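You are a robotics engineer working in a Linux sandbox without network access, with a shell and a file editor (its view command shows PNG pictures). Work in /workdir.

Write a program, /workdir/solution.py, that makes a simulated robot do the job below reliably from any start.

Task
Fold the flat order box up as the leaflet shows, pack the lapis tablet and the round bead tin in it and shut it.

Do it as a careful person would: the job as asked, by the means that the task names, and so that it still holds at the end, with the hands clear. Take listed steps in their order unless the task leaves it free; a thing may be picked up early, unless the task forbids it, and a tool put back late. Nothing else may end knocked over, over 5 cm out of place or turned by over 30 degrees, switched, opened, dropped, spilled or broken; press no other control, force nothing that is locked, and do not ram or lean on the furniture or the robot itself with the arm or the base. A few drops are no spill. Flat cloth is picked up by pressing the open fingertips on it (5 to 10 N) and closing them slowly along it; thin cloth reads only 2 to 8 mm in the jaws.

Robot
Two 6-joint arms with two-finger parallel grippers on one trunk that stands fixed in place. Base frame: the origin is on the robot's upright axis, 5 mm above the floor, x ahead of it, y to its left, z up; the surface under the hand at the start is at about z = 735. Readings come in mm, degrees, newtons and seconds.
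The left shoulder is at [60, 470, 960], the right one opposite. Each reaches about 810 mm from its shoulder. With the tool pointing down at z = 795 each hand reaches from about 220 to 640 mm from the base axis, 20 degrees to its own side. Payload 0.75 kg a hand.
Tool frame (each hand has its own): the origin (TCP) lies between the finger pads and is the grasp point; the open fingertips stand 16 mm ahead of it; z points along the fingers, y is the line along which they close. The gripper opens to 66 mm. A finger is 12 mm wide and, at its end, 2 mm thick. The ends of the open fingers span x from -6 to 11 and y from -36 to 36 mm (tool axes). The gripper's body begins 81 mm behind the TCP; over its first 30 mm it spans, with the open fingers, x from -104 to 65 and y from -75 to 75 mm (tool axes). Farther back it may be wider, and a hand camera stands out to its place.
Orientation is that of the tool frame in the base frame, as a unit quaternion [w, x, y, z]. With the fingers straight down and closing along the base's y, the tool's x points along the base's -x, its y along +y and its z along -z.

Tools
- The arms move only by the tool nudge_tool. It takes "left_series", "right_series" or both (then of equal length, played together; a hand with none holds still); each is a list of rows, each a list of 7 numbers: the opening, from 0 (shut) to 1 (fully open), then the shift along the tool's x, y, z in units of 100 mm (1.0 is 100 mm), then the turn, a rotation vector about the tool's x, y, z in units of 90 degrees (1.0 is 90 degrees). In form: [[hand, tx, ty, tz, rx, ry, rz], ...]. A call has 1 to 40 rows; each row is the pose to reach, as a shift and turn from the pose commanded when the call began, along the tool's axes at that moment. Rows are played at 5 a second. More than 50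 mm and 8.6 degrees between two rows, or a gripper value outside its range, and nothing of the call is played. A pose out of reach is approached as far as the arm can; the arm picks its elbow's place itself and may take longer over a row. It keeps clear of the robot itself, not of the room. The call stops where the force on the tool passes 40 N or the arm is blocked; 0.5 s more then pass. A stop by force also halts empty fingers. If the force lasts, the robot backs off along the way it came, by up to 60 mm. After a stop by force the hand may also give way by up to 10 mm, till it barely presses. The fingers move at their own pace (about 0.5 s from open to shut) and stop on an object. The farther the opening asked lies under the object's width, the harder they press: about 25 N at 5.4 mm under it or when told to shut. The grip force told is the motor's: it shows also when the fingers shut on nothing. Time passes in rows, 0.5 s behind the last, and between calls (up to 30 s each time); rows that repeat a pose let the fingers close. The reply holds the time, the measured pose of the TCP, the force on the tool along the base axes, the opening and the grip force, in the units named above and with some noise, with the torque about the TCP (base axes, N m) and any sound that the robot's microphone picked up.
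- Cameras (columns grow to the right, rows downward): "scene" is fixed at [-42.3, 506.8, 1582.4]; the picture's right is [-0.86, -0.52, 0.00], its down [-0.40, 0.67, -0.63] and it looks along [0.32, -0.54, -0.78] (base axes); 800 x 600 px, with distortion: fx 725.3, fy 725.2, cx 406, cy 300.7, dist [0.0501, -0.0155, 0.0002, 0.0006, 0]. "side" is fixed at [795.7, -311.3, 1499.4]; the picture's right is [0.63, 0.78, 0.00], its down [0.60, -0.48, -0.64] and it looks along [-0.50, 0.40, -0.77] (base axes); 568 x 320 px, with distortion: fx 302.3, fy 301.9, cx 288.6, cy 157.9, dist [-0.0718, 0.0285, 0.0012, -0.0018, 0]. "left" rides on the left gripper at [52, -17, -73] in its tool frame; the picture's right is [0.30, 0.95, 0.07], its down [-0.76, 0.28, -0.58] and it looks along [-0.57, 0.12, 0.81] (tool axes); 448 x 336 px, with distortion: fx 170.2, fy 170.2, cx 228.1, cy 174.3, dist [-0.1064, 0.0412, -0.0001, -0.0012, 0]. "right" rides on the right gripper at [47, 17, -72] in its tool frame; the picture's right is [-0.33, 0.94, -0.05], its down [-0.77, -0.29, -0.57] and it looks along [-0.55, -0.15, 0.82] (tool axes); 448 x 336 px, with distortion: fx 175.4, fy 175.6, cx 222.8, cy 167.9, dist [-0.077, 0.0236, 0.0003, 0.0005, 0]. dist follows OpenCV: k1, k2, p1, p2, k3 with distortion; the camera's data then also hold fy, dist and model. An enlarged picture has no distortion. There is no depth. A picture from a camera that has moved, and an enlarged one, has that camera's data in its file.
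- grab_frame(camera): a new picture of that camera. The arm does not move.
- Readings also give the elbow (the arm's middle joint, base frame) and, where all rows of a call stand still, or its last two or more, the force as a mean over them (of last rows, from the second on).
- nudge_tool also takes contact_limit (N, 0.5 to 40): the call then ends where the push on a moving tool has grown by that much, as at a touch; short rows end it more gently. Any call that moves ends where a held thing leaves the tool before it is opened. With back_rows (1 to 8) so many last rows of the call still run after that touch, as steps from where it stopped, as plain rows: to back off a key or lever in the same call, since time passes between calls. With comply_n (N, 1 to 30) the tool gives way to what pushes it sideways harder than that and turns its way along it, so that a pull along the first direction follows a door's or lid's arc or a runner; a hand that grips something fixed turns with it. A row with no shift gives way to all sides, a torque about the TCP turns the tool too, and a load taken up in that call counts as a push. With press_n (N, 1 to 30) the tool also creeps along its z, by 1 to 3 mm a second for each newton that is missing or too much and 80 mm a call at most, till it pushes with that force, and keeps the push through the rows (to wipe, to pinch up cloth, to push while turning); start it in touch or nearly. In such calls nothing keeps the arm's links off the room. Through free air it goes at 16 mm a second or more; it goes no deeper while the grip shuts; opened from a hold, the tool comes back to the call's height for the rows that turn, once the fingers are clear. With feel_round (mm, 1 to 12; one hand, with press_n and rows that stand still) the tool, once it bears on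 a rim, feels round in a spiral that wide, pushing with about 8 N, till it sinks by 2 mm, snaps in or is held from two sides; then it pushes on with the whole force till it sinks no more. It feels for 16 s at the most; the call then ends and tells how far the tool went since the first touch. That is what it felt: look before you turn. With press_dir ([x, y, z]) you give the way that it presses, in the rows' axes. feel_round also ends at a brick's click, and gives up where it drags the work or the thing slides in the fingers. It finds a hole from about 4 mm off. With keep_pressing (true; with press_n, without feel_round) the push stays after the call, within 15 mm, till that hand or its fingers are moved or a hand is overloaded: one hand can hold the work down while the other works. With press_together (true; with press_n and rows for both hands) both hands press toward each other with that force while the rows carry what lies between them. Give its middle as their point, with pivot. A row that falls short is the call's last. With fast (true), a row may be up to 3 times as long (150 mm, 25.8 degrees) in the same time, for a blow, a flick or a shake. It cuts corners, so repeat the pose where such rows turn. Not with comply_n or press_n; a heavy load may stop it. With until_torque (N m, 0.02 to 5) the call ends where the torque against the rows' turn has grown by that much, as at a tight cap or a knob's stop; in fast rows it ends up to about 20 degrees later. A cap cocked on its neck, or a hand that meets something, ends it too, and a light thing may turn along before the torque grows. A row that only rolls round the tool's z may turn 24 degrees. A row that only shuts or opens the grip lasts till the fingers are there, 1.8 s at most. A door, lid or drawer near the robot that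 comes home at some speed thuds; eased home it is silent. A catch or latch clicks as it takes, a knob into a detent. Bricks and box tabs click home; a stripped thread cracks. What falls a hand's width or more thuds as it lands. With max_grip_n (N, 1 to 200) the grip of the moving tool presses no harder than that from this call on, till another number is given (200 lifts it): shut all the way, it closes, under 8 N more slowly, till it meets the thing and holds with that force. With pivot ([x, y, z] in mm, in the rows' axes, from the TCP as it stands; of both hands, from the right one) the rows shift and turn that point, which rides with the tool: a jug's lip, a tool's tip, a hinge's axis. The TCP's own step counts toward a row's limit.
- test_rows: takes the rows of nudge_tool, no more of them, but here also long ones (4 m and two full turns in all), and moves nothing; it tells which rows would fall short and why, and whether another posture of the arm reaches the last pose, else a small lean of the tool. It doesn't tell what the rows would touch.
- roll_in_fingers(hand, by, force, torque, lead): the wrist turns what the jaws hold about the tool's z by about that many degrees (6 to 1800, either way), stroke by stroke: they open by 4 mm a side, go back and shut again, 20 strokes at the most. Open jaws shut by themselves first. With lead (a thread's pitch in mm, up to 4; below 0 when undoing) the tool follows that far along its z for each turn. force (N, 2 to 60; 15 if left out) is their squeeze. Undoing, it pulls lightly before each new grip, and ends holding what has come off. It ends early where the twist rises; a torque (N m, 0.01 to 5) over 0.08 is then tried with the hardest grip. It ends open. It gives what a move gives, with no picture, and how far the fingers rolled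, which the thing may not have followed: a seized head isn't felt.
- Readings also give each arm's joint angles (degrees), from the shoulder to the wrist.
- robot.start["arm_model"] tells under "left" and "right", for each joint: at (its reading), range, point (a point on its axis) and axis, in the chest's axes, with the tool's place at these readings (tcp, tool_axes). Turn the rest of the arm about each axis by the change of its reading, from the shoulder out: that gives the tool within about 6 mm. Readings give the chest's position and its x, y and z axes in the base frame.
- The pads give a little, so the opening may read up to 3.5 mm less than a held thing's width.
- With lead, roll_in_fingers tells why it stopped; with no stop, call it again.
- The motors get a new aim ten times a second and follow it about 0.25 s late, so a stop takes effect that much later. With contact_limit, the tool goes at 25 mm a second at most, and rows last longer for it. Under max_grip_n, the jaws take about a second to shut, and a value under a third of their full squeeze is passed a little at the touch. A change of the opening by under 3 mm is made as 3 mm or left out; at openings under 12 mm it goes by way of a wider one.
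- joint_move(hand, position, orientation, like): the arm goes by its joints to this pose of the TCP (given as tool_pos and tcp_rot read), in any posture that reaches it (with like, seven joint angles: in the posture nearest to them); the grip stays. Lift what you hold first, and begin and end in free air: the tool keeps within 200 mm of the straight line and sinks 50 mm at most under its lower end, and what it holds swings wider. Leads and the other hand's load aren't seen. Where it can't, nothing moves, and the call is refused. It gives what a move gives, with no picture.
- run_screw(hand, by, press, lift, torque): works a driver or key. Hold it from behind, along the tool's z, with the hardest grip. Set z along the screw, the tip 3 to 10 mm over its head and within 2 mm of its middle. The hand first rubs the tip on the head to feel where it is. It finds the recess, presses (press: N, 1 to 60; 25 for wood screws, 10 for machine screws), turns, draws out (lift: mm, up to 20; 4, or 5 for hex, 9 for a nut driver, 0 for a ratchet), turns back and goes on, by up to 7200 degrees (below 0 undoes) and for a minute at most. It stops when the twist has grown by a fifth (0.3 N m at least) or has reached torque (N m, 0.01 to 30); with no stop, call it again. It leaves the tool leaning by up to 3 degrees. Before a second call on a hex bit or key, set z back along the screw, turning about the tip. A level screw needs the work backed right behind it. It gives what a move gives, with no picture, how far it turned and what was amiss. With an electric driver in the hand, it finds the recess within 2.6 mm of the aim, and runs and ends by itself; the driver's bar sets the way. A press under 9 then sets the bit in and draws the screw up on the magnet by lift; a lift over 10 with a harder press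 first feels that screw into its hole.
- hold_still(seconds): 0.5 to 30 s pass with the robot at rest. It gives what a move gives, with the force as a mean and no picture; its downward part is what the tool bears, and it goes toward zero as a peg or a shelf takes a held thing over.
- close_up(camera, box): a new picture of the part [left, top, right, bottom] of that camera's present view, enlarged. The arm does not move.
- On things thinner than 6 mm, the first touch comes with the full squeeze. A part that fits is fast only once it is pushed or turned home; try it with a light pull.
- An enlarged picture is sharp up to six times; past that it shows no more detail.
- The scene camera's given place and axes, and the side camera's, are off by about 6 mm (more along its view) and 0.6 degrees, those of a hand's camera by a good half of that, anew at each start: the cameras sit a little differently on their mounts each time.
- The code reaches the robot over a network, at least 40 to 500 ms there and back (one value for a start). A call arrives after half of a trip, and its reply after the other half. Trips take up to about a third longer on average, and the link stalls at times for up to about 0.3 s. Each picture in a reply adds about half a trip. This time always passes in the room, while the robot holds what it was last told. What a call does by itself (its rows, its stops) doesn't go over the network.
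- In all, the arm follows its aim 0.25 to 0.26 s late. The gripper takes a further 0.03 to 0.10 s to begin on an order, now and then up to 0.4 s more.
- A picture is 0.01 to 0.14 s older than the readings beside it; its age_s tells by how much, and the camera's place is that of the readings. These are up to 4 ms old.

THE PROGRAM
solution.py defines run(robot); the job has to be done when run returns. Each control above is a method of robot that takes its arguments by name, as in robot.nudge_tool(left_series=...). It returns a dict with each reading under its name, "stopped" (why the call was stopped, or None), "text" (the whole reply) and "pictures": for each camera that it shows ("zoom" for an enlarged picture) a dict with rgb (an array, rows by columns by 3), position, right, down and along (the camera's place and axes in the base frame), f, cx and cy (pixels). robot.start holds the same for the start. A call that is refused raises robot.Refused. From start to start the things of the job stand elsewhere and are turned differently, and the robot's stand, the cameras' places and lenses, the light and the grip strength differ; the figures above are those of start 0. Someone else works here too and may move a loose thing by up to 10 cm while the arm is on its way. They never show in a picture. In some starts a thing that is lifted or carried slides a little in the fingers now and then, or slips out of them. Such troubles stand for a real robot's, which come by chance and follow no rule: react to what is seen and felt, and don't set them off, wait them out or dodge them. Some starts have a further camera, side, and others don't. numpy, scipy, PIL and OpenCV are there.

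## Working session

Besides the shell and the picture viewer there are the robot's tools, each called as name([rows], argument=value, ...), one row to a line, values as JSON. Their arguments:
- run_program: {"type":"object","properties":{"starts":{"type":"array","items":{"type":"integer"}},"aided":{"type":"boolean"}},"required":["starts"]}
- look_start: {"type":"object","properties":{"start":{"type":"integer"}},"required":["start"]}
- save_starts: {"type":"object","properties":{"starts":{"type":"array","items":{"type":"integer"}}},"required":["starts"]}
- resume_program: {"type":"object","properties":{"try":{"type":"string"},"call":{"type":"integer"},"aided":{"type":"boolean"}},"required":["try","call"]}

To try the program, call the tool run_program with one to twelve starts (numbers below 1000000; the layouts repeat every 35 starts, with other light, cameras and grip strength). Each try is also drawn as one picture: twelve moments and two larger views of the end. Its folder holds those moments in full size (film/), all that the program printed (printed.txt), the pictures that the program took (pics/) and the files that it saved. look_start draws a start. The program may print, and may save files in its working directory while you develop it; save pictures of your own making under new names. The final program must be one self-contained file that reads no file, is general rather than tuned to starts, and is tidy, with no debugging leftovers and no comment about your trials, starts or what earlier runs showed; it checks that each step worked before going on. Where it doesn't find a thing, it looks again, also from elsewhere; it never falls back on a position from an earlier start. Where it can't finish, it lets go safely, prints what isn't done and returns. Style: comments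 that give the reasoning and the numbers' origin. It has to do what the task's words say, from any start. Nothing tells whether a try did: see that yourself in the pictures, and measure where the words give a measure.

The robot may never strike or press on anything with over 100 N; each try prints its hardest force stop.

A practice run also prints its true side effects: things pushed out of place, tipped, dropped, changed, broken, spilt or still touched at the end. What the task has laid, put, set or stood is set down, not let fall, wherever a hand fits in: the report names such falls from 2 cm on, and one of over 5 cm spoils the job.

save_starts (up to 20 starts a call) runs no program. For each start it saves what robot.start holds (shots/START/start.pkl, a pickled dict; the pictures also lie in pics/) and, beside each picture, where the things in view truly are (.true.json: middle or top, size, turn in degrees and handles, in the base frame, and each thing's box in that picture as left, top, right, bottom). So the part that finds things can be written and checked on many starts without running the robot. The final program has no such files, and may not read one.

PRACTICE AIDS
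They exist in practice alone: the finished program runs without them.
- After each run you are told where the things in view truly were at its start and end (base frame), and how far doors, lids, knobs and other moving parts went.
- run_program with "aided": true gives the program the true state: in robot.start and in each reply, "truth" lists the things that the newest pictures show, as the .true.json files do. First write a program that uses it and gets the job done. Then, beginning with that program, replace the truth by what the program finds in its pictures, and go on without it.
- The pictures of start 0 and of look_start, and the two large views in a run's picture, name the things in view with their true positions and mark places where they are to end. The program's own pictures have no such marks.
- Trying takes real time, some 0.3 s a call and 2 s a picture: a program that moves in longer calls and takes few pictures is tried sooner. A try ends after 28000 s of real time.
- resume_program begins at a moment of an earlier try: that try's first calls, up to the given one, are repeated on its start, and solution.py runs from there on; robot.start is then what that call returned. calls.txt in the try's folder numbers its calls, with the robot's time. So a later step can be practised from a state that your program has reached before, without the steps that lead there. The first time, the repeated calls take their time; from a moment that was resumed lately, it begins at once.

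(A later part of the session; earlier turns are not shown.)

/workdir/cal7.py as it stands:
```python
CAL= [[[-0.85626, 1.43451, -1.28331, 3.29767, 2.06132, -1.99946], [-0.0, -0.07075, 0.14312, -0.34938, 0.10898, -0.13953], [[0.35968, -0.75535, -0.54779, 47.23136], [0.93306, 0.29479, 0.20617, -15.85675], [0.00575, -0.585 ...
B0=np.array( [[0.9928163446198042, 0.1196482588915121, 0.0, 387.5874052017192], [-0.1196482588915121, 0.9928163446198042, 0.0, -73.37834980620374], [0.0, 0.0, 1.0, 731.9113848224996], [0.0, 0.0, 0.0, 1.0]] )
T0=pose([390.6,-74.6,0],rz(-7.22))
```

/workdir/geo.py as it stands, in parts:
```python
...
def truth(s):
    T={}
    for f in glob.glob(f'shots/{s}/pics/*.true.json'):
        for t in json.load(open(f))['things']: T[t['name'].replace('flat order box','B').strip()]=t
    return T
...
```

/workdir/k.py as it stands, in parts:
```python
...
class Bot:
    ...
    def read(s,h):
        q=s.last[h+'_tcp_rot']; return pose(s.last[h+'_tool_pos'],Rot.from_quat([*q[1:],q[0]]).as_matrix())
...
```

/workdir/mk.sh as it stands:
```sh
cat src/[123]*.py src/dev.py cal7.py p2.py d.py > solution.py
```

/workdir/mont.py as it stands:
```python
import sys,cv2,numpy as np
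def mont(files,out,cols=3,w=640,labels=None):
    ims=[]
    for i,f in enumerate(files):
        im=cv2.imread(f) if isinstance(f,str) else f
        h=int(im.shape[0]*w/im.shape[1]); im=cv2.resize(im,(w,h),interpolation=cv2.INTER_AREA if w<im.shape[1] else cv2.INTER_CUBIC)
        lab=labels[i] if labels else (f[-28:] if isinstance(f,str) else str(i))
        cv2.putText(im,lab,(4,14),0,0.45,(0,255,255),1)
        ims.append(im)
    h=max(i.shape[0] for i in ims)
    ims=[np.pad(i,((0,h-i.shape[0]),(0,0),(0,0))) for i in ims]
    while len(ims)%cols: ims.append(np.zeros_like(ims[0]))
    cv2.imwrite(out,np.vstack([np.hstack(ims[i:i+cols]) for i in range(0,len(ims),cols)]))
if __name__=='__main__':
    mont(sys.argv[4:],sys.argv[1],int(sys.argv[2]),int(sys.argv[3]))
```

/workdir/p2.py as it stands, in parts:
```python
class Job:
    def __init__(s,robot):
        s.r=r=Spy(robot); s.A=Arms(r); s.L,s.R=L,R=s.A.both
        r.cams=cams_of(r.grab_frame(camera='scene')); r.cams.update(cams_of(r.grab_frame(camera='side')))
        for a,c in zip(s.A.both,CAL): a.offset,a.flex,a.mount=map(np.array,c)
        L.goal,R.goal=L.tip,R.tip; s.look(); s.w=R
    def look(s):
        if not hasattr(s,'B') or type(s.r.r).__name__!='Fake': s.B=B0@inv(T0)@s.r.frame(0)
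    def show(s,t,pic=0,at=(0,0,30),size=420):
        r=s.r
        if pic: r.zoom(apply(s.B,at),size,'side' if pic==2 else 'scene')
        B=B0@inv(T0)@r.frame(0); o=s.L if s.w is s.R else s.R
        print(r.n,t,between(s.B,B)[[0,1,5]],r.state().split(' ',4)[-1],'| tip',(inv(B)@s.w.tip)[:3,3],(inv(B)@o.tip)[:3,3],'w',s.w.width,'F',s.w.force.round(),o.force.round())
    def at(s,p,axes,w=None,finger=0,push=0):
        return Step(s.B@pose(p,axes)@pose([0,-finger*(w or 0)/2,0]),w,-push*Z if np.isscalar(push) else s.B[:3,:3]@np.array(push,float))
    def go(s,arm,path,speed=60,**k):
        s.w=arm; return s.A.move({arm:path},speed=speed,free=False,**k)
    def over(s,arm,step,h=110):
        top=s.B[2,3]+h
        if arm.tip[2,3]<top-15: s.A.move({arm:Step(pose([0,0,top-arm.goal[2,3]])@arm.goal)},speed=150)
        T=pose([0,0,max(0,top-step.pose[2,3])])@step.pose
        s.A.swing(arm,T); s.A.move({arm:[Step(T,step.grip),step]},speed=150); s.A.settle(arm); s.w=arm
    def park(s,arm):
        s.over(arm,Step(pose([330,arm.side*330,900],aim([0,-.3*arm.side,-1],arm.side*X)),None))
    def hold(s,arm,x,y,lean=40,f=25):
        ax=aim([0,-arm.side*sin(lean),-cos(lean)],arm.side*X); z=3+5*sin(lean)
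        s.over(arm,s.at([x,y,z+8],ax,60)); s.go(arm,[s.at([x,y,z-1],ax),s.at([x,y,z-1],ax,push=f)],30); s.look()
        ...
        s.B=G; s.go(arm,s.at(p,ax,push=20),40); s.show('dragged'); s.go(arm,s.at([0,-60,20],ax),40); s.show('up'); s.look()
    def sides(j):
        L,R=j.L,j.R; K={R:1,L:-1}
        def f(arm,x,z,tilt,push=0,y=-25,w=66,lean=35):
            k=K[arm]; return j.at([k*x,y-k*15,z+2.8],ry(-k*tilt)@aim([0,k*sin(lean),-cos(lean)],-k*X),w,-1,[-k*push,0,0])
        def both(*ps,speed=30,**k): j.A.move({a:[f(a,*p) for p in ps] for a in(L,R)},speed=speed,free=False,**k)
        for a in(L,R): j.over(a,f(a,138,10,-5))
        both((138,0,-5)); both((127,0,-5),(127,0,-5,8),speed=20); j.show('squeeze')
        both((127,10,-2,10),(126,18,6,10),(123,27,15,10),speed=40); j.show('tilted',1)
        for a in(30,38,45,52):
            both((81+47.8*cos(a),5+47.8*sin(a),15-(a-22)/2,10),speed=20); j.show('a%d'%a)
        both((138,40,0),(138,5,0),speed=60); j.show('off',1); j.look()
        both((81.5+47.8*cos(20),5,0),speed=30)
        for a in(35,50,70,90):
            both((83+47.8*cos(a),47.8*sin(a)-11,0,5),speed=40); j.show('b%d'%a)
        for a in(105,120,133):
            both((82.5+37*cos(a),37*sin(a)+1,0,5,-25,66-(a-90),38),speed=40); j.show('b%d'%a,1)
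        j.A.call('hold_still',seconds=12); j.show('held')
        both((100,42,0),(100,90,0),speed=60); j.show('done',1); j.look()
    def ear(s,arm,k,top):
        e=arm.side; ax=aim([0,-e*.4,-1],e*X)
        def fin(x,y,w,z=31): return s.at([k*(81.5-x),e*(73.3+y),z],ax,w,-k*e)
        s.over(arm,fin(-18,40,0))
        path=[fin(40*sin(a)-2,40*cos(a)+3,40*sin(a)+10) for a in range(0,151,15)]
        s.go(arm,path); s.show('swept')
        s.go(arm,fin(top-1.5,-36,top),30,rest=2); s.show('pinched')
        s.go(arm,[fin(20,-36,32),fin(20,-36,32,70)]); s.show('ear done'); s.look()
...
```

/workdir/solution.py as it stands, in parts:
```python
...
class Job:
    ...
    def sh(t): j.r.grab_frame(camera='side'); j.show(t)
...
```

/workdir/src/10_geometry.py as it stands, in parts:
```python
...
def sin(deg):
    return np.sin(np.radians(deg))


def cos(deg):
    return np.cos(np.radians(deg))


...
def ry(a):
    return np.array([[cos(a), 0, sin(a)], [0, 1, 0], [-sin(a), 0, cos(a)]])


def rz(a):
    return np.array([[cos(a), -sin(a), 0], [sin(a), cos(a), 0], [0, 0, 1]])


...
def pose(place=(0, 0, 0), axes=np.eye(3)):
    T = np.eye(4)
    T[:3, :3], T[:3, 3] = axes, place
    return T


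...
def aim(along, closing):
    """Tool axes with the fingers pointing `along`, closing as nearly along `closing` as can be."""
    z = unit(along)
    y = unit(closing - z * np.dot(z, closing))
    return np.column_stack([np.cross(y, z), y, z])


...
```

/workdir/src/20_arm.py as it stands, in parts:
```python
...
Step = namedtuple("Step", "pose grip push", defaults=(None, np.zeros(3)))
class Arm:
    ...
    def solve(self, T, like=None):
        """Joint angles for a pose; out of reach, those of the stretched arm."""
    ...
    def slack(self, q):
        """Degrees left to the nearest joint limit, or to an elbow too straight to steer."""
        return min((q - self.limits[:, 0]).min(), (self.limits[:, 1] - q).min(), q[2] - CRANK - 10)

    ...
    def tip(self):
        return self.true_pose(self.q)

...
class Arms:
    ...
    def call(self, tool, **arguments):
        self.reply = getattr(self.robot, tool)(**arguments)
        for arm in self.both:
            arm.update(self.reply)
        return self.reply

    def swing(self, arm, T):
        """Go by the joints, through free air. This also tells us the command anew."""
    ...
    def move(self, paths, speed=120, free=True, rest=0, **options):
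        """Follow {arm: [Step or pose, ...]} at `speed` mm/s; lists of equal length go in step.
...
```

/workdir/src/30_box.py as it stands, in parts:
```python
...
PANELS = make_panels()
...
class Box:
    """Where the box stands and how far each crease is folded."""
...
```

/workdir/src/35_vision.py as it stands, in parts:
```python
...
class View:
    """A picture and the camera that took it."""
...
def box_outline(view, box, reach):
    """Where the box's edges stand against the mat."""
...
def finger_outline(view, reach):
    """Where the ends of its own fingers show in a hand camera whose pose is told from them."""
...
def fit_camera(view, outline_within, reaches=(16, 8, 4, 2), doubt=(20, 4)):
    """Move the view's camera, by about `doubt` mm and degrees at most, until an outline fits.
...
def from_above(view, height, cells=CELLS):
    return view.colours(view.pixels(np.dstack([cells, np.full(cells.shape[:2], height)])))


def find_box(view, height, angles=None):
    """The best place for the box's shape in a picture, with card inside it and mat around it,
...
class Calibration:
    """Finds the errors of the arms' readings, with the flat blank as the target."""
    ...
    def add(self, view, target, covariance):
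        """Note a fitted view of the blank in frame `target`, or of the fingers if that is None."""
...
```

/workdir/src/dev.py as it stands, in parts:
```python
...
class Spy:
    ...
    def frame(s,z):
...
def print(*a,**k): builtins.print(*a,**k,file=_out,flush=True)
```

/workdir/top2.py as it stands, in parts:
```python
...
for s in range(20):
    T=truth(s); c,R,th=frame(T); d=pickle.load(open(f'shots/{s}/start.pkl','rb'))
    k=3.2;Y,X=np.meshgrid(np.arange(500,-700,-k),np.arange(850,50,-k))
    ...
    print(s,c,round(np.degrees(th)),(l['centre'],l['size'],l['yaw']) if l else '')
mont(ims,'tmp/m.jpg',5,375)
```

```bash
cd /workdir && python3 - <<'EOF'
s=open('/workdir/p2.py').read()
a=s.index("    def sides("); b=s.index("    def ear(")
s=s[:a]+'''    def sh(j,t): j.r.grab_frame(camera='side'); j.show(t)
    def crack(j):
        L,R=j.L,j.R; K={R:1,L:-1}; sh=j.sh
        def f(arm,x,z,tilt,push=0,down=0,dy=-4,y=-30,w=66,lean=36):
            k=K[arm]; return j.at([k*x,y-k*dy,z+4.85*sin(lean)],ry(-k*tilt)@aim([0,k*sin(lean),-cos(lean)],-k*X),w,-1,[-k*push,0,-down])
        def both(*ps,speed=30,**k): j.A.move({a:[f(a,*p) for p in ps] for a in(L,R)},speed=speed,free=False,**k)
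        for a in(L,R): j.over(a,f(a,134,10,-5))
        both((134,4,-5),(134,-1,-5,0,3),speed=20); j.show('land')
        j.go(R,[f(R,123,-1,-5,3,3)],20); j.look(); j.show('touch')
        both((129,-1,-5,10,3),(129,0,-5,32,1),speed=30); sh('squeeze')
        for g in(((8,0,0),(13,5,1),(16,8,3)),((22,8,7),(28,8,11))):
            both(*[(81.5+(47.8**2-z*z)**.5,z,t,31,d) for z,t,d in g],speed=30); sh(str(g[-1]))
        both((125,20,0,0,0),(136,10,-5),speed=40); sh('off'); j.look()
    def side(j,arm,k,hold=12):
        e=arm.side; ax=ry(k*15)@aim([0,-e*sin(20),-cos(20)],e*X)
        def f(x,z,push=0,w=66): return j.at([k*x,e*40,z+1.7],ax,w,k*e,[-k*push,0,0])
        def arc(a,d,push):
            if a<70: return f(81.5+47.8*cos(a)+1.5*sin(a)-d*sin(20),1.5+47.8*sin(a)-1.5*cos(a)-d*cos(20),push,66-a/3)
            return f(81.5+(47.8-d)*cos(a)+1.5*sin(a),1.5+(47.8-d)*sin(a)-1.5*cos(a),push,66-a/3)
        j.over(arm,f(135,8)); j.go(arm,[f(134,1),f(128,1),f(128,1,8)],20); j.sh('preload')
        j.go(arm,[arc(20,8,8),arc(35,11,7)],30); j.sh('35')
        j.go(arm,[arc(a,12,7) for a in(50,70,90,105,120,133)],60); j.sh('133')
        if hold<0:
            j.go(arm,[arc(a,10,0) for a in(110,85,60)],80); j.sh('back'); j.go(arm,[arc(a,12,7) for a in(70,90,105,120,133)],60)
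        j.A.call('hold_still',seconds=abs(hold)); j.show('held')
        j.go(arm,[arc(a,10,0) for a in(110,85,65)]+[f(105,70,0,50)],80); j.sh('side done'); j.look()
    def calibrate(s):
        r,A=s.r,s.A; L,R=A.both; C=Calibration(A.both,r.start); cands=[]
        for n,p in r.start['pictures'].items():
            for sc,b in find_box(View(p),738):
                if sc>.25:
                    v=View(p); k,_=fit_camera(v,lambda reach:box_outline(v,b,reach)); cands.append((k,b))
        C.lies.append(max(cands,key=lambda c:c[0])[1].frame)
        def axes(arm,lean,tilt,yaw): return rz(yaw*arm.side)@ry(tilt)@aim([0,-arm.side*sin(lean),-cos(lean)],arm.side*X)
        def sight(arm,T,coarse):
            try: A.swing(arm,T)
            except r.Refused as e: print('refused',e,arm.solve(T)); return
            pic=r.grab_frame(camera=arm.name)['pictures'][arm.name]
            if coarse==1:
                v=View(pic,arm); v.pose=C.mounts[arm is R]; k,cov=fit_camera(v,lambda reach:finger_outline(v,reach),(14,8,4,2),(3,.35))
                if k>25: C.add(v,None,cov)
            v=View(pic,arm); b=Box(C.lies[-1]); k,cov=fit_camera(v,lambda reach:box_outline(v,b,reach),(24,16,8,4,2))
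            if k>80: C.add(v,b.frame,cov); C.solve() if coarse else 0
        for arm in A.both: A.move({arm:Step(pose([0,0,max(0,1000-arm.tip[2,3])])@arm.tip,66)})
        for p,a in(((380,330,980),(10,0,0)),((330,200,1000),(0,15,60)),((330,350,900),(30,-15,20))):
            for arm in A.both: sight(arm,pose(np.array(p)*[1,arm.side,1],axes(arm,*a)),1)
        B=C.lies[-1]
        for arm in A.both:
            e=arm.side
            for p,a in(((-80,110,60),(10,0,0)),((90,110,60),(25,0,0)),((0,30,80),(40,0,0)),((-60,100,100),(25,30,0)),((60,100,90),(20,-35,0))):
                T=B@pose(np.array(p)*[1,e,1],axes(arm,*a))
                if arm.slack(arm.solve(T))>3: sight(arm,T,0)
            A.swing(arm,pose([330,e*350,900],axes(arm,20,0,0)))
        B=C.solve(); r.grab_frame(camera='side'); print('cal',abs(C.misses).max(1))
        return [(a.offset,a.flex,a.mount) for a in A.both],B,r.frame(0)
'''+s[b:]
s=s.replace("        for a,c in zip(s.A.both,CAL)","""        global CAL,B0,T0
        if r.start['time_s']==0 and type(robot).__name__!='Fake':
            CAL,B0,T0=s.calibrate(); open('cal.py','w').write(f"CAL={[[x.tolist() for x in c] for c in CAL]}\\nB0=np.array({B0.tolist()})\\nT0=np.array({T0.tolist()})\\n"); print('calibrated at',r.n)
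        for a,c in zip(s.A.both,CAL)""")
open('/workdir/p2.py','w').write(s)
EOF
cat > d.py <<'EOF'
def steps(j,L,R):
    j.crack(); j.park(R); j.hold(L,0,10,30,35); j.show('hold'); j.side(R,1,-12); j.side(R,-1); j.show('',1)
EOF
bash mk.sh;python3 fake.py 7; cat out.txt | cut -c1-110 | grep -v tip
```

```text
hands 14 [array([-106.,   28., -150.]), array([  9.,  41., -22.])]
hands 13 [array([-114.,    7., -112.]), array([-37.,  77., -93.])]
hands 13 [array([-114.,    0., -112.]), array([-37.,  77., -99.])]
hands 14 [array([-114.,   21., -112.]), array([-37.,  77., -99.])]
hands 10 [array([-114.,   21., -112.]), array([-37.,  77., -88.])]
hands 10 [array([-114.,  -28., -112.]), array([-37., -77., -99.])]
hands 10 [array([-114.,  -14., -112.]), array([-37., -77., -99.])]
```

```bash
cd /workdir && sed -i 's/j.hold(L,0,10,30,35)/j.hold(L,0,-5,38,35)/' d.py && sed -i 's/\[k\*x,e\*40,z+1.7\]/[k*x,e*25,z+2.2]/; s/aim(\[0,-e\*sin(20),-cos(20)\],e\*X)/aim([0,-e*sin(27),-cos(27)],e*X)/' p2.py && bash mk.sh;python3 fake.py 7; cat out.txt | cut -c1-110 | grep -v tip
```

```text
hands 14 [array([-106.,   28., -150.]), array([  9.,  41., -22.])]
near singular right [ 61.  22. 123. -35.   6.   8.]
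near singular right [  61.   27.  123. -113.    4.   86.]
near singular right [  61.   28.  123. -123.    4.   96.]
near singular right [  61.   28.  123. -131.    4.  104.]
near singular right [  61.   28.  122. -132.    4.  105.]
near singular right [  60.   29.  122. -133.    4.  105.]
near singular right [  60.   29.  122. -133.    4.  105.]
near singular right [  60.   29.  122. -133.    4.  105.]
near singular right [  60.   28.  122. -123.    3.   95.]
near singular right [  60.   27.  122. -111.    3.   83.]
near singular right [ 60.  27. 122. -92.   3.  64.]
near singular right [ 60.  26. 122. -70.   3.  42.]
near singular right [ 59.  25. 122. -31.   4.   2.]
near singular right [ 58.  25. 121. -16.   4. -13.]
near singular right [ 57.  24. 120.  -7.   5. -23.]
near singular right [ 56.  24. 120.   2.   6. -33.]
near singular right [ 55.  25. 119.   7.   6. -40.]
near singular right [ 54.  26. 118.  13.   6. -46.]
near singular right [ 53.  27. 118.  19.   6. -52.]
near singular right [ 54.  25. 118.   9.   6. -41.]
near singular right [ 56.  24. 120.  -1.   6. -30.]
near singular right [ 58.  24. 121. -12.   5. -18.]
```

```bash
cd /workdir && sed -i 's/\[k\*x,e\*25,z+2.2\]/[k*x,e*(25 if k>0 else 60),z+4.85*sin(lean)]/; s/e=arm.side; ax=ry(k\*15)@aim(\[0,-e\*sin(27),-cos(27)\],e\*X)/e=arm.side; lean=27 if k>0 else 10; ax=ry(k*15)@aim([0,-e*sin(lean),-cos(lean)],e*X)/' p2.py && bash mk.sh;python3 fake.py 7; cat out.txt | cut -c1-110 | grep -v tip | head
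```

```text
hands 14 [array([-106.,   28., -150.]), array([  9.,  41., -22.])]
```

run_program(starts=[4,42,16], aided=true)

```text
start 4: the program crashed; ended at 134 s after 89 calls; force stops 1, the hardest at 46 N; side effects: order box is still touched; order box right side is still touched; picture: runs/033_start4/film.png
truly, at the start (base frame, mm): flat order box middle [422.0, -75.0, 746.0], turned 166.0 degrees; lapis tablet middle [419.0, 185.0, 754.0], turned 24.0 degrees; flat order box inside top [421.0, -76.0, 748.0], turned 166.0 degrees; round bead tin middle [334.0, 125.0, 754.0], turned -5.0 degrees; flat order box right back ear middle [294.0, -145.0, 746.0], turned to 0.0 degrees (shut 90.0, open 0.0); flat order box right side middle [319.0, -48.0, 746.0], turned to -0.0 degrees (shut 90.0, open 0.0); flat order box back wall middle [396.0, -172.0, 746.0], turned to -0.0 degrees (shut 90.0, open 0.0); flat order box right lid wing middle [279.0, -244.0, 746.0], turned to 0.0 degrees (shut 90.0, open 0.0); flat order box lid middle [372.0, -265.0, 746.0], turned to 0.0 degrees (shut 90.0, open 0.0); flat order box right front ear middle [345.0, 51.0, 746.0], turned to -0.0 degrees (shut 90.0, open 0.0); flat order box front wall middle [447.0, 23.0, 746.0], turned to -0.0 degrees (shut 90.0, open 0.0); flat order box left back ear middle [499.0, -198.0, 746.0], turned to 0.0 degrees (shut 90.0, open 0.0); flat order box left side middle [524.0, -101.0, 746.0], turned to -0.0 degrees (shut 90.0, open 0.0); flat order box wall top middle [454.0, 49.0, 746.0], turned to -0.0 degrees (shut 90.0, open 0.0); flat order box left lid wing middle [464.0, -292.0, 746.0], turned to 0.0 degrees (shut 90.0, open 0.0); flat order box inner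 wall middle [460.0, 75.0, 746.0], turned to 0.0 degrees (shut 90.0, open 0.0)
truly, at the end (base frame, mm): flat order box middle [363.0, -72.0, 748.0], turned 165.0 degrees; lapis tablet middle [419.0, 185.0, 754.0], turned 24.0 degrees; flat order box inside top [363.0, -73.0, 749.0], turned 165.0 degrees; round bead tin middle [316.0, 135.0, 754.0], turned -1.0 degrees; flat order box right back ear middle [236.0, -141.0, 752.0], turned to 0.0 degrees (shut 90.0, open 0.0); flat order box right side middle [262.0, -44.0, 752.0], turned to 14.7 degrees (shut 90.0, open 0.0); flat order box left side middle [449.0, -95.0, 772.0], turned to 70.9 degrees (shut 90.0, open 0.0); flat order box front wall middle [389.0, 26.0, 748.0], turned to 0.0 degrees (shut 90.0, open 0.0); flat order box back wall middle [337.0, -169.0, 748.0], turned to 0.3 degrees (shut 90.0, open 0.0); flat order box left front ear middle [476.0, 4.0, 772.0], turned to -0.0 degrees (shut 90.0, open 0.0); flat order box wall top middle [396.0, 52.0, 748.0], turned to -0.0 degrees (shut 90.0, open 0.0); flat order box left back ear middle [423.0, -192.0, 772.0], turned to -0.0 degrees (shut 90.0, open 0.0); flat order box inner wall middle [403.0, 78.0, 748.0], turned to -0.0 degrees (shut 90.0, open 0.0); flat order box right lid wing middle [219.0, -239.0, 747.0], turned to 0.1 degrees (shut 90.0, open 0.0); flat order box right front ear middle [289.0, 55.0, 752.0], turned to 0.0 degrees (shut 90.0, open 0.0); flat order box lid middle [312.0, -261.0, 748.0], turned to -0.0 degrees (shut 90.0, open 0.0)
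truly, parts that move: flat order box right back ear turns from 90 (shut) to 0 (open) degrees: 0 at the start, 0 to 0 on the way, 0 at the end; flat order box right side turns from 90 (shut) to 0 (open) degrees: -0 at the start, -0 to 42.8 on the way, 14.7 at the end; flat order box back wall turns from 90 (shut) to 0 (open) degrees: -0 at the start, -0.1 to 0.4 on the way, 0.3 at the end; flat order box right lid wing turns from 90 (shut) to 0 (open) degrees: 0 at the start, 0 to 0.1 on the way, 0.1 at the end; flat order box lid turns from 90 (shut) to 0 (open) degrees: 0 at the start, -0.1 to 0 on the way, -0 at the end; flat order box right front ear turns from 90 (shut) to 0 (open) degrees: -0 at the start, -0 to -0 on the way, 0 at the end; flat order box front wall turns from 90 (shut) to 0 (open) degrees: -0 at the start, -0 to 0.3 on the way, 0 at the end; flat order box left back ear turns from 90 (shut) to 0 (open) degrees: 0 at the start, 0 to 0 on the way, -0 at the end
Traceback (most recent call last):
  File "solution.py", line 847, in run
    try: steps(j,j.L,j.R)
         ~~~~~^^^^^^^^^^^
  File "solution.py", line 850, in steps
    j.crack(); j.park(R); j.hold(L,0,-5,38,35); j.show('hold'); j.side(R,1,-12); j.side(R,-1); j.show('',1)
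                                                                                 ~~~~~~^^^^^^
  File "solution.py", line 795, in side
    j.over(arm,f(135,8)); j.go(arm,[f(134,1),f(128,1),f(128,1,8)],20); j.sh('preload')
                          ~~~~^^^^^^^^^^^^^^^^^^^^^^^^^^^^^^^^^^^^^^^
  File "solution.py", line 761, in go
    s.w=arm; return s.A.move({arm:path},speed=speed,free=False,**k)
                    ~~~~~~~~^^^^^^^^^^^^^^^^^^^^^^^^^^^^^^^^^^^^^^^
  File "solution.py", line 319, in move
    done = self.play(rows, options)
  File "solution.py", line 347, in play
    raise Trouble("a row fell short")
<run_path>.Trouble: a row fell short

start 42: the program crashed; ended at 109 s after 88 calls; force stops 0; side effects: order box is still touched; picture: runs/033_start42/film.png
truly, at the start (base frame, mm): flat order box middle [391.0, -75.0, 736.0], turned 173.0 degrees; lapis tablet middle [486.0, 283.0, 742.0], turned 86.0 degrees; flat order box inside top [390.0, -76.0, 737.0], turned 173.0 degrees; round bead tin middle [370.0, 200.0, 743.0], turned 9.0 degrees; flat order box right side middle [286.0, -61.0, 736.0], turned to -0.0 degrees (shut 90.0, open 0.0); flat order box back wall middle [378.0, -175.0, 736.0], turned to -0.0 degrees (shut 90.0, open 0.0); flat order box right back ear middle [273.0, -161.0, 736.0], turned to 0.0 degrees (shut 90.0, open 0.0); flat order box inner wall middle [410.0, 79.0, 736.0], turned to 0.0 degrees (shut 90.0, open 0.0); flat order box right front ear middle [299.0, 40.0, 736.0], turned to -0.0 degrees (shut 90.0, open 0.0); flat order box wall top middle [407.0, 52.0, 736.0], turned to -0.0 degrees (shut 90.0, open 0.0); flat order box front wall middle [403.0, 25.0, 736.0], turned to -0.0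 degrees (shut 90.0, open 0.0); flat order box lid middle [366.0, -269.0, 736.0], turned to 0.0 degrees (shut 90.0, open 0.0); flat order box right lid wing middle [271.0, -260.0, 736.0], turned to 0.0 degrees (shut 90.0, open 0.0); flat order box left side middle [495.0, -88.0, 736.0], turned to -0.0 degrees (shut 90.0, open 0.0); flat order box left back ear middle [483.0, -187.0, 736.0], turned to 0.0 degrees (shut 90.0, open 0.0); flat order box left lid wing middle [460.0, -284.0, 736.0], turned to 0.0 degrees (shut 90.0, open 0.0)
truly, at the end (base frame, mm): flat order box middle [360.0, -79.0, 736.0], turned 176.0 degrees; lapis tablet middle [486.0, 283.0, 742.0], turned 86.0 degrees; flat order box inside top [360.0, -80.0, 737.0], turned 176.0 degrees; round bead tin middle [370.0, 200.0, 743.0], turned 9.0 degrees; flat order box right back ear middle [249.0, -172.0, 739.0], turned to 0.0 degrees (shut 90.0, open 0.0); flat order box front wall middle [366.0, 22.0, 736.0], turned to 0.1 degrees (shut 90.0, open 0.0); flat order box back wall middle [354.0, -179.0, 736.0], turned to 0.0 degrees (shut 90.0, open 0.0); flat order box right side middle [255.0, -72.0, 739.0], turned to 8.7 degrees (shut 90.0, open 0.0); flat order box left side middle [465.0, -85.0, 736.0], turned to 0.0 degrees (shut 90.0, open 0.0); flat order box wall top middle [368.0, 49.0, 736.0], turned to -0.0 degrees (shut 90.0, open 0.0); flat order box right front ear middle [261.0, 30.0, 739.0], turned to 0.0 degrees (shut 90.0, open 0.0); flat order box left front ear middle [471.0, 17.0, 736.0], turned to 0.1 degrees (shut 90.0, open 0.0); flat order box left back ear middle [459.0, -185.0, 736.0], turned to 0.0 degrees (shut 90.0, open 0.0); flat order box inner wall middle [369.0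, 76.0, 736.0], turned to -0.0 degrees (shut 90.0, open 0.0); flat order box right lid wing middle [252.0, -272.0, 736.0], turned to 0.1 degrees (shut 90.0, open 0.0); flat order box lid middle [348.0, -275.0, 736.0], turned to -0.0 degrees (shut 90.0, open 0.0)
truly, parts that move: flat order box right side turns from 90 (shut) to 0 (open) degrees: -0 at the start, -0 to 28.4 on the way, 8.7 at the end; flat order box back wall turns from 90 (shut) to 0 (open) degrees: -0 at the start, -0.5 to 0.4 on the way, 0 at the end; flat order box right back ear turns from 90 (shut) to 0 (open) degrees: 0 at the start, 0 to 0 on the way, 0 at the end; flat order box inner wall turns from 90 (shut) to 0 (open) degrees: 0 at the start, 0 to 0 on the way, -0 at the end; flat order box right front ear turns from 90 (shut) to 0 (open) degrees: -0 at the start, -0 to -0 on the way, 0 at the end; flat order box wall top turns from 90 (shut) to 0 (open) degrees: -0 at the start, -0 to -0 on the way, -0 at the end; flat order box front wall turns from 90 (shut) to 0 (open) degrees: -0 at the start, -0 to 0.1 on the way, 0.1 at the end; flat order box lid turns from 90 (shut) to 0 (open) degrees: 0 at the start, -0.2 to 0.1 on the way, -0 at the end
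Traceback (most recent call last):
  File "solution.py", line 847, in run
    try: steps(j,j.L,j.R)
         ~~~~~^^^^^^^^^^^
  File "solution.py", line 850, in steps
    j.crack(); j.park(R); j.hold(L,0,-5,38,35); j.show('hold'); j.side(R,1,-12); j.side(R,-1); j.show('',1)
                                                                                 ~~~~~~^^^^^^
  File "solution.py", line 795, in side
    j.over(arm,f(135,8)); j.go(arm,[f(134,1),f(128,1),f(128,1,8)],20); j.sh('preload')
    ~~~~~~^^^^^^^^^^^^^^
  File "solution.py", line 766, in over
    s.A.swing(arm,T); s.A.move({arm:[Step(T,step.grip),step]},speed=150); s.A.settle(arm); s.w=arm
                      ~~~~~~~~^^^^^^^^^^^^^^^^^^^^^^^^^^^^^^^^^^^^^^^^^^
  File "solution.py", line 319, in move
    done = self.play(rows, options)
  File "solution.py", line 347, in play
    raise Trouble("a row fell short")
<run_path>.Trouble: a row fell short

start 16: the program ran to its end; ended at 141 s after 96 calls; force stops 0; side effects: order box is still touched; picture: runs/033_start16/film.png
truly, at the start (base frame, mm): flat order box middle [427.0, -49.0, 750.0], turned 161.0 degrees; lapis tablet middle [497.0, 169.0, 757.0], turned -121.0 degrees; flat order box inside top [426.0, -51.0, 752.0], turned 161.0 degrees; round bead tin middle [468.0, 249.0, 758.0], turned -21.0 degrees; flat order box right front ear middle [361.0, 82.0, 750.0], turned to -0.0 degrees (shut 90.0, open 0.0); flat order box inner wall middle [478.0, 97.0, 750.0], turned to -0.0 degrees (shut 90.0, open 0.0); flat order box wall top middle [469.0, 72.0, 750.0], turned to -0.0 degrees (shut 90.0, open 0.0); flat order box front wall middle [460.0, 46.0, 750.0], turned to -0.0 degrees (shut 90.0, open 0.0);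 flat order box right back ear middle [294.0, -109.0, 750.0], turned to 0.0 degrees (shut 90.0, open 0.0); flat order box right side middle [327.0, -14.0, 750.0], turned to -0.0 degrees (shut 90.0, open 0.0); flat order box back wall middle [393.0, -144.0, 750.0], turned to -0.0 degrees (shut 90.0, open 0.0); flat order box right lid wing middle [270.0, -206.0, 750.0], turned to 0.0 degrees (shut 90.0, open 0.0); flat order box lid middle [361.0, -234.0, 750.0], turned to -0.0 degrees (shut 90.0, open 0.0); flat order box left front ear middle [560.0, 12.0, 750.0], turned to -0.0 degrees (shut 90.0, open 0.0); flat order box left back ear middle [493.0, -179.0, 750.0], turned to 0.0 degrees (shut 90.0, open 0.0); flat order box left side middle [526.0, -84.0, 750.0], turned to -0.0 degrees (shut 90.0, open 0.0)
truly, at the end (base frame, mm): flat order box middle [427.0, -50.0, 750.0], turned 161.0 degrees; lapis tablet middle [497.0, 169.0, 757.0], turned -121.0 degrees; flat order box inside top [426.0, -51.0, 752.0], turned 161.0 degrees; round bead tin middle [468.0, 249.0, 758.0], turned -21.0 degrees; flat order box right back ear middle [310.0, -115.0, 773.0], turned to -0.0 degrees (shut 90.0, open 0.0); flat order box right side middle [343.0, -20.0, 773.0], turned to 72.0 degrees (shut 90.0, open 0.0); flat order box left side middle [511.0, -79.0, 773.0], turned to 71.4 degrees (shut 90.0, open 0.0); flat order box front wall middle [460.0, 45.0, 750.0], turned to 0.2 degrees (shut 90.0, open 0.0); flat order box back wall middle [393.0, -145.0, 750.0], turned to 0.0 degrees (shut 90.0, open 0.0); flat order box wall top middle [469.0, 71.0, 750.0], turned to -0.0 degrees (shut 90.0, open 0.0); flat order box left back ear middle [478.0, -174.0, 773.0], turned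 to 0.0 degrees (shut 90.0, open 0.0); flat order box right front ear middle [377.0, 76.0, 773.0], turned to -0.1 degrees (shut 90.0, open 0.0); flat order box left front ear middle [545.0, 17.0, 773.0], turned to -0.1 degrees (shut 90.0, open 0.0); flat order box inner wall middle [478.0, 97.0, 750.0], turned to -0.0 degrees (shut 90.0, open 0.0); flat order box right lid wing middle [271.0, -206.0, 750.0], turned to -0.0 degrees (shut 90.0, open 0.0); flat order box lid middle [362.0, -235.0, 750.0], turned to -0.0 degrees (shut 90.0, open 0.0)
truly, parts that move: flat order box right front ear turns from 90 (shut) to 0 (open) degrees: -0 at the start, -0.1 to -0 on the way, -0.1 at the end; flat order box inner wall turns from 90 (shut) to 0 (open) degrees: -0 at the start, -0 to -0 on the way, -0 at the end; flat order box wall top turns from 90 (shut) to 0 (open) degrees: -0 at the start, -0 to -0 on the way, -0 at the end; flat order box front wall turns from 90 (shut) to 0 (open) degrees: -0 at the start, -0 to 0.4 on the way, 0.2 at the end; flat order box right back ear turns from 90 (shut) to 0 (open) degrees: 0 at the start, 0 to 0 on the way, -0 at the end; flat order box right side turns from 90 (shut) to 0 (open) degrees: -0 at the start, -0 to 122.1 on the way, 72 at the end; flat order box back wall turns from 90 (shut) to 0 (open) degrees: -0 at the start, -0.5 to -0 on the way, 0 at the end; flat order box right lid wing turns from 90 (shut) to 0 (open) degrees: 0 at the start, 0 to 0 on the way, -0 at the end
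```

```bash
cd /workdir && for d in $(ls -d runs/* | tail -3); do echo $d; cat $d/out.txt; done
```

```text
runs/033_start16
cal [0.4 1.1 0.2 1.3 0.5 1.6 0.3 1.7 0.4 4.1 0.3 2.1 2.3 1.1 2.7 5.7 0.6 2.1 0.8 1.1 0.8]
calibrated at 37
45 land [ 0.6 -0.9  0.1] t0  | tip [101.9 -23.8   5.8] [-102.8  -32.9    3.9] w 65.9 F [-1. -0.  4.] [-5.  7.  8.]
46 touch [-0. -0. -0.] t0  | tip [ 96.6 -25.4   5.8] [-100.7  -33.2    4. ] w 65.9 F [12.  2. -4.] [-6.  8.  9.]
48 squeeze [ 0.5 -0.3  0.3] t1 Rs2 | tip [ 95.6 -25.5  11.4] [-96.1 -31.8   5.3] w 66.1 F [26. -7. -3.] [-26.  13.  -2.]
50 (16, 8, 3) [12.5 -4.9 -3.6] t0 Rs18 Ls13 | tip [ 94.9 -27.6  10.4] [-94.7 -29.4  12.6] w 66.1 F [25. -9. -3.] [-23.  14.   2.]
52 (28, 8, 11) [12.5 -7.5 -5.8] t0 Rs27 Ls23 | tip [ 92.3 -28.   17.6] [-91.7 -28.3  18.3] w 66.1 F [25. -9. -1.] [-20.   9.   2.]
54 off [ 0.4 -1.7 -0.5] t0 Rs10 Ls8 | tip [101.7 -24.2  15.1] [-104.   -33.5   12.8] w 65.9 F [-8. -3.  2.] [ 5. -7. -4.]
65 hold [ 0. -0. -0.] t0 Rs10 Ls8 | tip [ 0.4 -5.8  6.3] [   3.9 -298.2  151.5] w 59.5 F [ 11. -12.  20.] [ 1. -0.  2.]
69 preload [-0.3  0.  -0.1] t0 Rs10 Ls7 | tip [ 97.  -22.4  14.2] [ 0.7 -5.6  6.2] w 65.9 F [11.  3. -1.] [ 7. -8. 21.]
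71 35 [-1.9 -0.3 -0.7] t0 Rs10 Ls30 | tip [ 96.3 -22.8  30.6] [ 0.9 -5.6  6.3] w 55.4 F [16.  4. -3.] [ 5. -6. 22.]
73 133 [-2.3 -0.1 -0.7] t0 Rs10 Ls121 | tip [ 53.1 -22.1  39.4] [ 1.1 -5.6  6.2] w 21.8 F [10.  1.  8.] [ 7. -5. 20.]
75 back [-2.3 -0.1 -0.7] t0 Rs10 Ls62 | tip [ 82.  -25.5  38.5] [ 0.9 -5.6  6.2] w 45.9 F [-8. -4.  2.] [ 4. -6. 21.]
77 held [-2.6 -0.1 -0.9] t0 Rs10 Ls121 | tip [ 53.4 -21.3  38.1] [ 1.2 -5.7  6.1] w 22.4 F [10.  0. 10.] [ 4. -4. 23.]
79 side done [-2.6 -0.1 -0.9] t0 Rs10 Ls72 | tip [ 81.6 -23.6  78.9] [ 1.1 -5.7  6.2] w 48.3 F [-1. -0. -3.] [ 6. -6. 24.]
88 preload [ 0.  0. -0.] t0 Rs10 Ls72 | tip [-94.8 -61.8   8.4] [ 0.9 -5.4  6.1] w 65.9 F [-4.  4. -0.] [ 6. -7. 21.]
90 35 [1.3 1.3 0.7] t0 Rs30 Ls71 | tip [-95.1 -61.6  21.8] [ 0.6 -5.4  6.2] w 54.9 F [-6.  2. -6.] [ 6. -7. 18.]
92 133 [2.5 2.3 1.4] t0 Rs122 Ls71 | tip [-53.  -60.7  36.9] [ 0.1 -5.6  6.1] w 22.7 F [-14.  -8.  13.] [ 8. -7. 17.]
93 held [2.9 3.3 1.7] t0 Rs122 Ls71 | tip [-52.4 -60.7  36.2] [ 0.3 -5.6  6. ] w 22.2 F [-10.  -4.  11.] [ 6. -6. 21.]
95 side done [2.9 3.3 1.7] t0 Rs72 Ls71 | tip [-86.2 -61.2  77.6] [ 0.2 -5.7  6.1] w 48.3 F [ 0. -2. -4.] [ 5. -4. 24.]
96  [ 0. -0.  0.] t0 Rs72 Ls71 | tip [-86.2 -61.2  77.6] [ 0.2 -5.7  6.1] w 48.3 F [ 0. -2. -4.] [ 5. -4. 24.]
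runs/033_start4
cal [0.4 4.1 0.3 1.1 0.2 1.7 0.5 2.  0.3 4.8 0.6 1.8 2.8 2.1 1.7 1.8 0.9 2.4 1.  1.2 2. ]
calibrated at 37
47 land [-0.  -0.1 -0.2] t0  | tip [103.1 -25.9   5.6] [-101.7  -32.5    4.9] w 65.5 F [-7. -5.  6.] [-4.  8.  7.]
48 touch [-0. -0.  0.] t0  | tip [ 96.9 -27.2   5.5] [-96.1 -31.3   4.9] w 65.9 F [8. 2. 0.] [-4.  8.  6.]
50 squeeze [-0.   0.7  0.6] t1  | tip [ 95.9 -27.2  10.4] [-95.8 -31.2   5.1] w 66.2 F [31. -2. -3.] [-27.   8.  -1.]
52 (16, 8, 3) [-17.1  -5.1   4.5] t0 Rs22 Ls13 | tip [ 95.  -25.4   9.9] [-93.7 -35.8  16.4] w 66.2 F [22. -1. -2.] [-27.   9.   3.]
54 (28, 8, 11) [-18.6  -7.5   4.4] t0 Rs43 Ls24 | tip [ 92.4 -26.2  18.2] [-87.2 -35.2  26.9] w 66.2 F [24. -2. -0.] [-23.   4.   4.]
56 off [-38.6  -0.5   1.1] t0 Rs31 Ls6 | tip [142.1 -28.5  16.3] [-62.8 -32.5  18.3] w 65.9 F [-5. -3.  2.] [ 5. -7. -3.]
68 hold [0. 0. 0.] t0 Rs31 Ls6 | tip [ 0.9 -4.2  5.4] [  13.8 -266.4  154.2] w 59.8 F [ 7. -6. 21.] [ 0. -0. -4.]
74 preload [ 0.  -0.1  0. ] t0 Rs31 Ls6 | tip [ 97.1 -23.3  11.4] [ 0.9 -4.   5.4] w 65.9 F [8. 0. 1.] [ 4. -3. 21.]
76 35 [-1.5  0.  -0.4] t0 Rs31 Ls28 | tip [ 96.9 -23.7  27.1] [ 0.9 -3.9  5.2] w 56.2 F [14.  3. -5.] [ 2. -2. 22.]
78 133 [-2.2 -0.1 -0.5] t0 Rs31 Ls120 | tip [ 53.5 -21.8  39. ] [ 1.1 -3.8  5.1] w 22.3 F [11. -2. 11.] [ 2. -2. 19.]
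80 back [-2.2 -0.1 -0.5] t0 Rs31 Ls62 | tip [ 83.5 -24.   42.3] [ 1.1 -3.8  5.1] w 45.7 F [-6. -3.  1.] [ 2. -2. 21.]
82 held [-2.5 -0.2 -0.6] t0 Rs31 Ls121 | tip [ 54.2 -22.9  37.8] [ 1.1 -4.   5.2] w 22.0 F [10.  0. 10.] [ 1. -0. 22.]
84 side done [-2.5 -0.2 -0.6] t0 Rs31 Ls71 | tip [ 84.  -22.3  79.4] [ 1.1 -4.   5.2] w 48.6 F [ 1.  0. -3.] [ 1. -1. 23.]
  # 86 joint_move stopped (right hand): the arm was blocked (hand on the other arm); the commanded pose is now the measured one stopped (right hand): the arm was blocked (hand on the other arm); the commanded pose is now the measured one
  # 87 nudge_tool stopped in row 4 (right hand): the force on the tool passed its limit at 46 N (the readings are from after the stop) (hand on the other arm); the commanded pose is now the measured one stopped in row 4 (right hand): the force on the tool passed its limit at 46 N (the readings are from after the stop) (hand on the other arm); the commanded pose is now the measured one
  # 89 nudge_tool None right hand out of reach, approached as far as the arm can: row 23 (row 23: the arm would meet the robot's body; short by 4.0 mm and 2.0 degrees)
runs/033_start42
cal [0.7 2.1 0.3 1.3 0.5 1.8 0.3 2.6 0.3 1.5 0.4 1.6 1.3 1.2 0.5 0.5 0.8 0.8 2.8 0.8 1.  0.8]
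calibrated at 39
48 land [-0.  -0.1  0. ] t0  | tip [100.4 -25.8   5.2] [-100.3  -33.9    6.2] w 65.7 F [-6. -4.  6.] [-2.  7.  8.]
49 touch [0. 0. 0.] t0  | tip [ 96.5 -26.5   4.9] [-96.7 -33.3   6.1] w 66.0 F [ 8.  2. -3.] [-3.  6.  7.]
51 squeeze [-1.3 -1.   0.9] t1  | tip [ 96.2 -26.1  10.9] [-95.8 -32.7   8.1] w 66.0 F [26. -1. -3.] [-25.   6.  -2.]
53 (16, 8, 3) [-19.5  -3.7   5.7] t2 Rs13 Ls14 | tip [ 94.9 -24.4  10.5] [-94.9 -36.2  16.5] w 66.0 F [20.  2. -3.] [-25.   5.   3.]
55 (28, 8, 11) [-24.1  -6.5   4.5] t1 Rs28 Ls15 | tip [ 94.4 -24.9  14.9] [-91.2 -35.8  20.8] w 66.0 F [20.  1. -4.] [-22.  -1.  -2.]
  # 56 nudge_tool stopped in row 1 (left hand): the arm was blocked (hand on something outside); the commanded pose is now the measured one stopped in row 1 (left hand): the arm was blocked (hand on something outside); the commanded pose is now the measured one
57 off [-24.3  -7.3   4.2] t0 Rs9 | tip [ 96.  -24.9  14.6] [-90.9 -35.9  21.5] w 66.0 F [ 1.  0. -0.] [ 0.  0. -1.]
67 hold [ 0. -0.  0.] t0 Rs9 | tip [-0.2 -4.8  5.4] [ -15.9 -255.6  167.8] w 59.8 F [ 5. -7. 16.] [ 5.  2. -0.]
75 preload [-0.3  0.  -0.1] t0 Rs9 | tip [ 97.7 -25.   11.9] [ 0.1 -4.7  5.4] w 66.0 F [12.  1. -0.] [ 4. -5. 19.]
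77 35 [-1.9  0.2 -0.6] t0 Rs9 | tip [ 82.5 -22.8  24.5] [ 0.5 -4.6  5.7] w 53.9 F [ 8.  4. -4.] [ 2. -6. 16.]
79 133 [-1.9  0.2 -0.6] t0 Rs9 | tip [ 40.  -23.6  30.1] [ 0.4 -4.6  5.7] w 22.0 F [2. 1. 0.] [ 4. -4. 18.]
81 back [-2.   0.2 -0.6] t0 Rs9 | tip [ 82.1 -26.   40. ] [ 0.7 -4.6  5.7] w 45.9 F [-8. -4.  2.] [ 3. -4. 17.]
83 held [-2.   0.4 -0.6] t0 Rs9 | tip [ 41.4 -22.   33.3] [ 0.6 -4.8  5.6] w 22.0 F [2. 0. 3.] [ 4. -5. 20.]
85 side done [-2.   0.4 -0.6] t0 Rs9 | tip [ 83.4 -24.6  79.6] [ 0.6 -4.8  5.6] w 48.7 F [-1.  0. -3.] [ 2. -4. 20.]
  # 88 nudge_tool stopped in row 4 (right hand): the arm was blocked (arm near the robot's body); the commanded pose is now the measured one right hand out of reach, approached as far as the arm can: row 4 (row 4: the arm would meet the robot's body; short by 24.0 mm and 0.0 degrees)|stopped in row 4 (right hand): the arm was blocked (arm near the robot's body); the commanded pose is now the measured one
```

```bash
cd /workdir
cat top2.py; cat > top3.py <<'EOF'
import pickle,glob,sys
from geo import truth,frame
exec(''.join(open(f).read() for f in sorted(glob.glob('src/[123]*.py'))))
ims=[]
G=np.stack(np.meshgrid(np.arange(560,-640,-3.),np.arange(840,120,-3.)),-1)[...,::-1]
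def px(p): return (int((560-p[1])/3),int((840-p[0])/3))
for s in range(20):
    st=pickle.load(open(f'shots/{s}/start.pkl','rb')); T=truth(s); z=T['B']['centre'][2]-1.5
    a,b=[np.moveaxis(from_above(View(st['pictures'][c]),z,G),0,-1) for c in('scene','side')]
    im=np.where((a.max(2)<85)[...,None]&(b.max(2)>a.max(2))[...,None],b,a).clip(0,255).astype(np.uint8)[:,:,::-1].copy()
    for n in PANELS: cv2.polylines(im,[np.array([px(p+[392,55]) for p in PANELS[n].outline])],1,(0,0,255),1)
    cv2.putText(im,str(s),(3,15),0,.5,(0,255,255),2); ims.append(im)
cv2.imwrite('tmp/m.jpg',np.vstack([np.hstack(ims[i:i+4]) for i in range(0,20,4)]))
EOF
python3 top3.py
```

```text
from geo import *
from mont import mont
ims=[]
for s in range(20):
    T=truth(s); c,R,th=frame(T); d=pickle.load(open(f'shots/{s}/start.pkl','rb'))
    k=3.2;Y,X=np.meshgrid(np.arange(500,-700,-k),np.arange(850,50,-k))
    best=None
    for n in('side','scene'):
        cam=d['pictures'][n]
        uv=proj(cam,np.stack([X,Y,0*X+c[2]],-1)).astype(np.float32)
        im=cv2.remap(cam['rgb'][...,::-1].copy(),uv[...,0],uv[...,1],cv2.INTER_LINEAR)
        f=im.astype(float)+3; sat=f.max(-1)-f.min(-1)+f.max(-1)*.2+50*(f[...,1]>1.25*f[...,2])
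        if best is None: best,bs=im,sat
        else: best=np.where((sat*1.3>bs)[...,None],im,best)
    im=best.copy()
    for x in(171,400,600): cv2.line(im,(0,int((850-x)/k)),(400,int((850-x)/k)),(0,0,255) if x<200 else (255,255,0),1)
    cv2.line(im,(int(500/k),0),(int(500/k),400),(255,255,0),1); cv2.putText(im,str(s),(5,20),0,.7,(0,255,255),2)
    ims.append(im); l=T.get('order box leaflet')
    print(s,c,round(np.degrees(th)),(l['centre'],l['size'],l['yaw']) if l else '')
mont(ims,'tmp/m.jpg',5,375)
```

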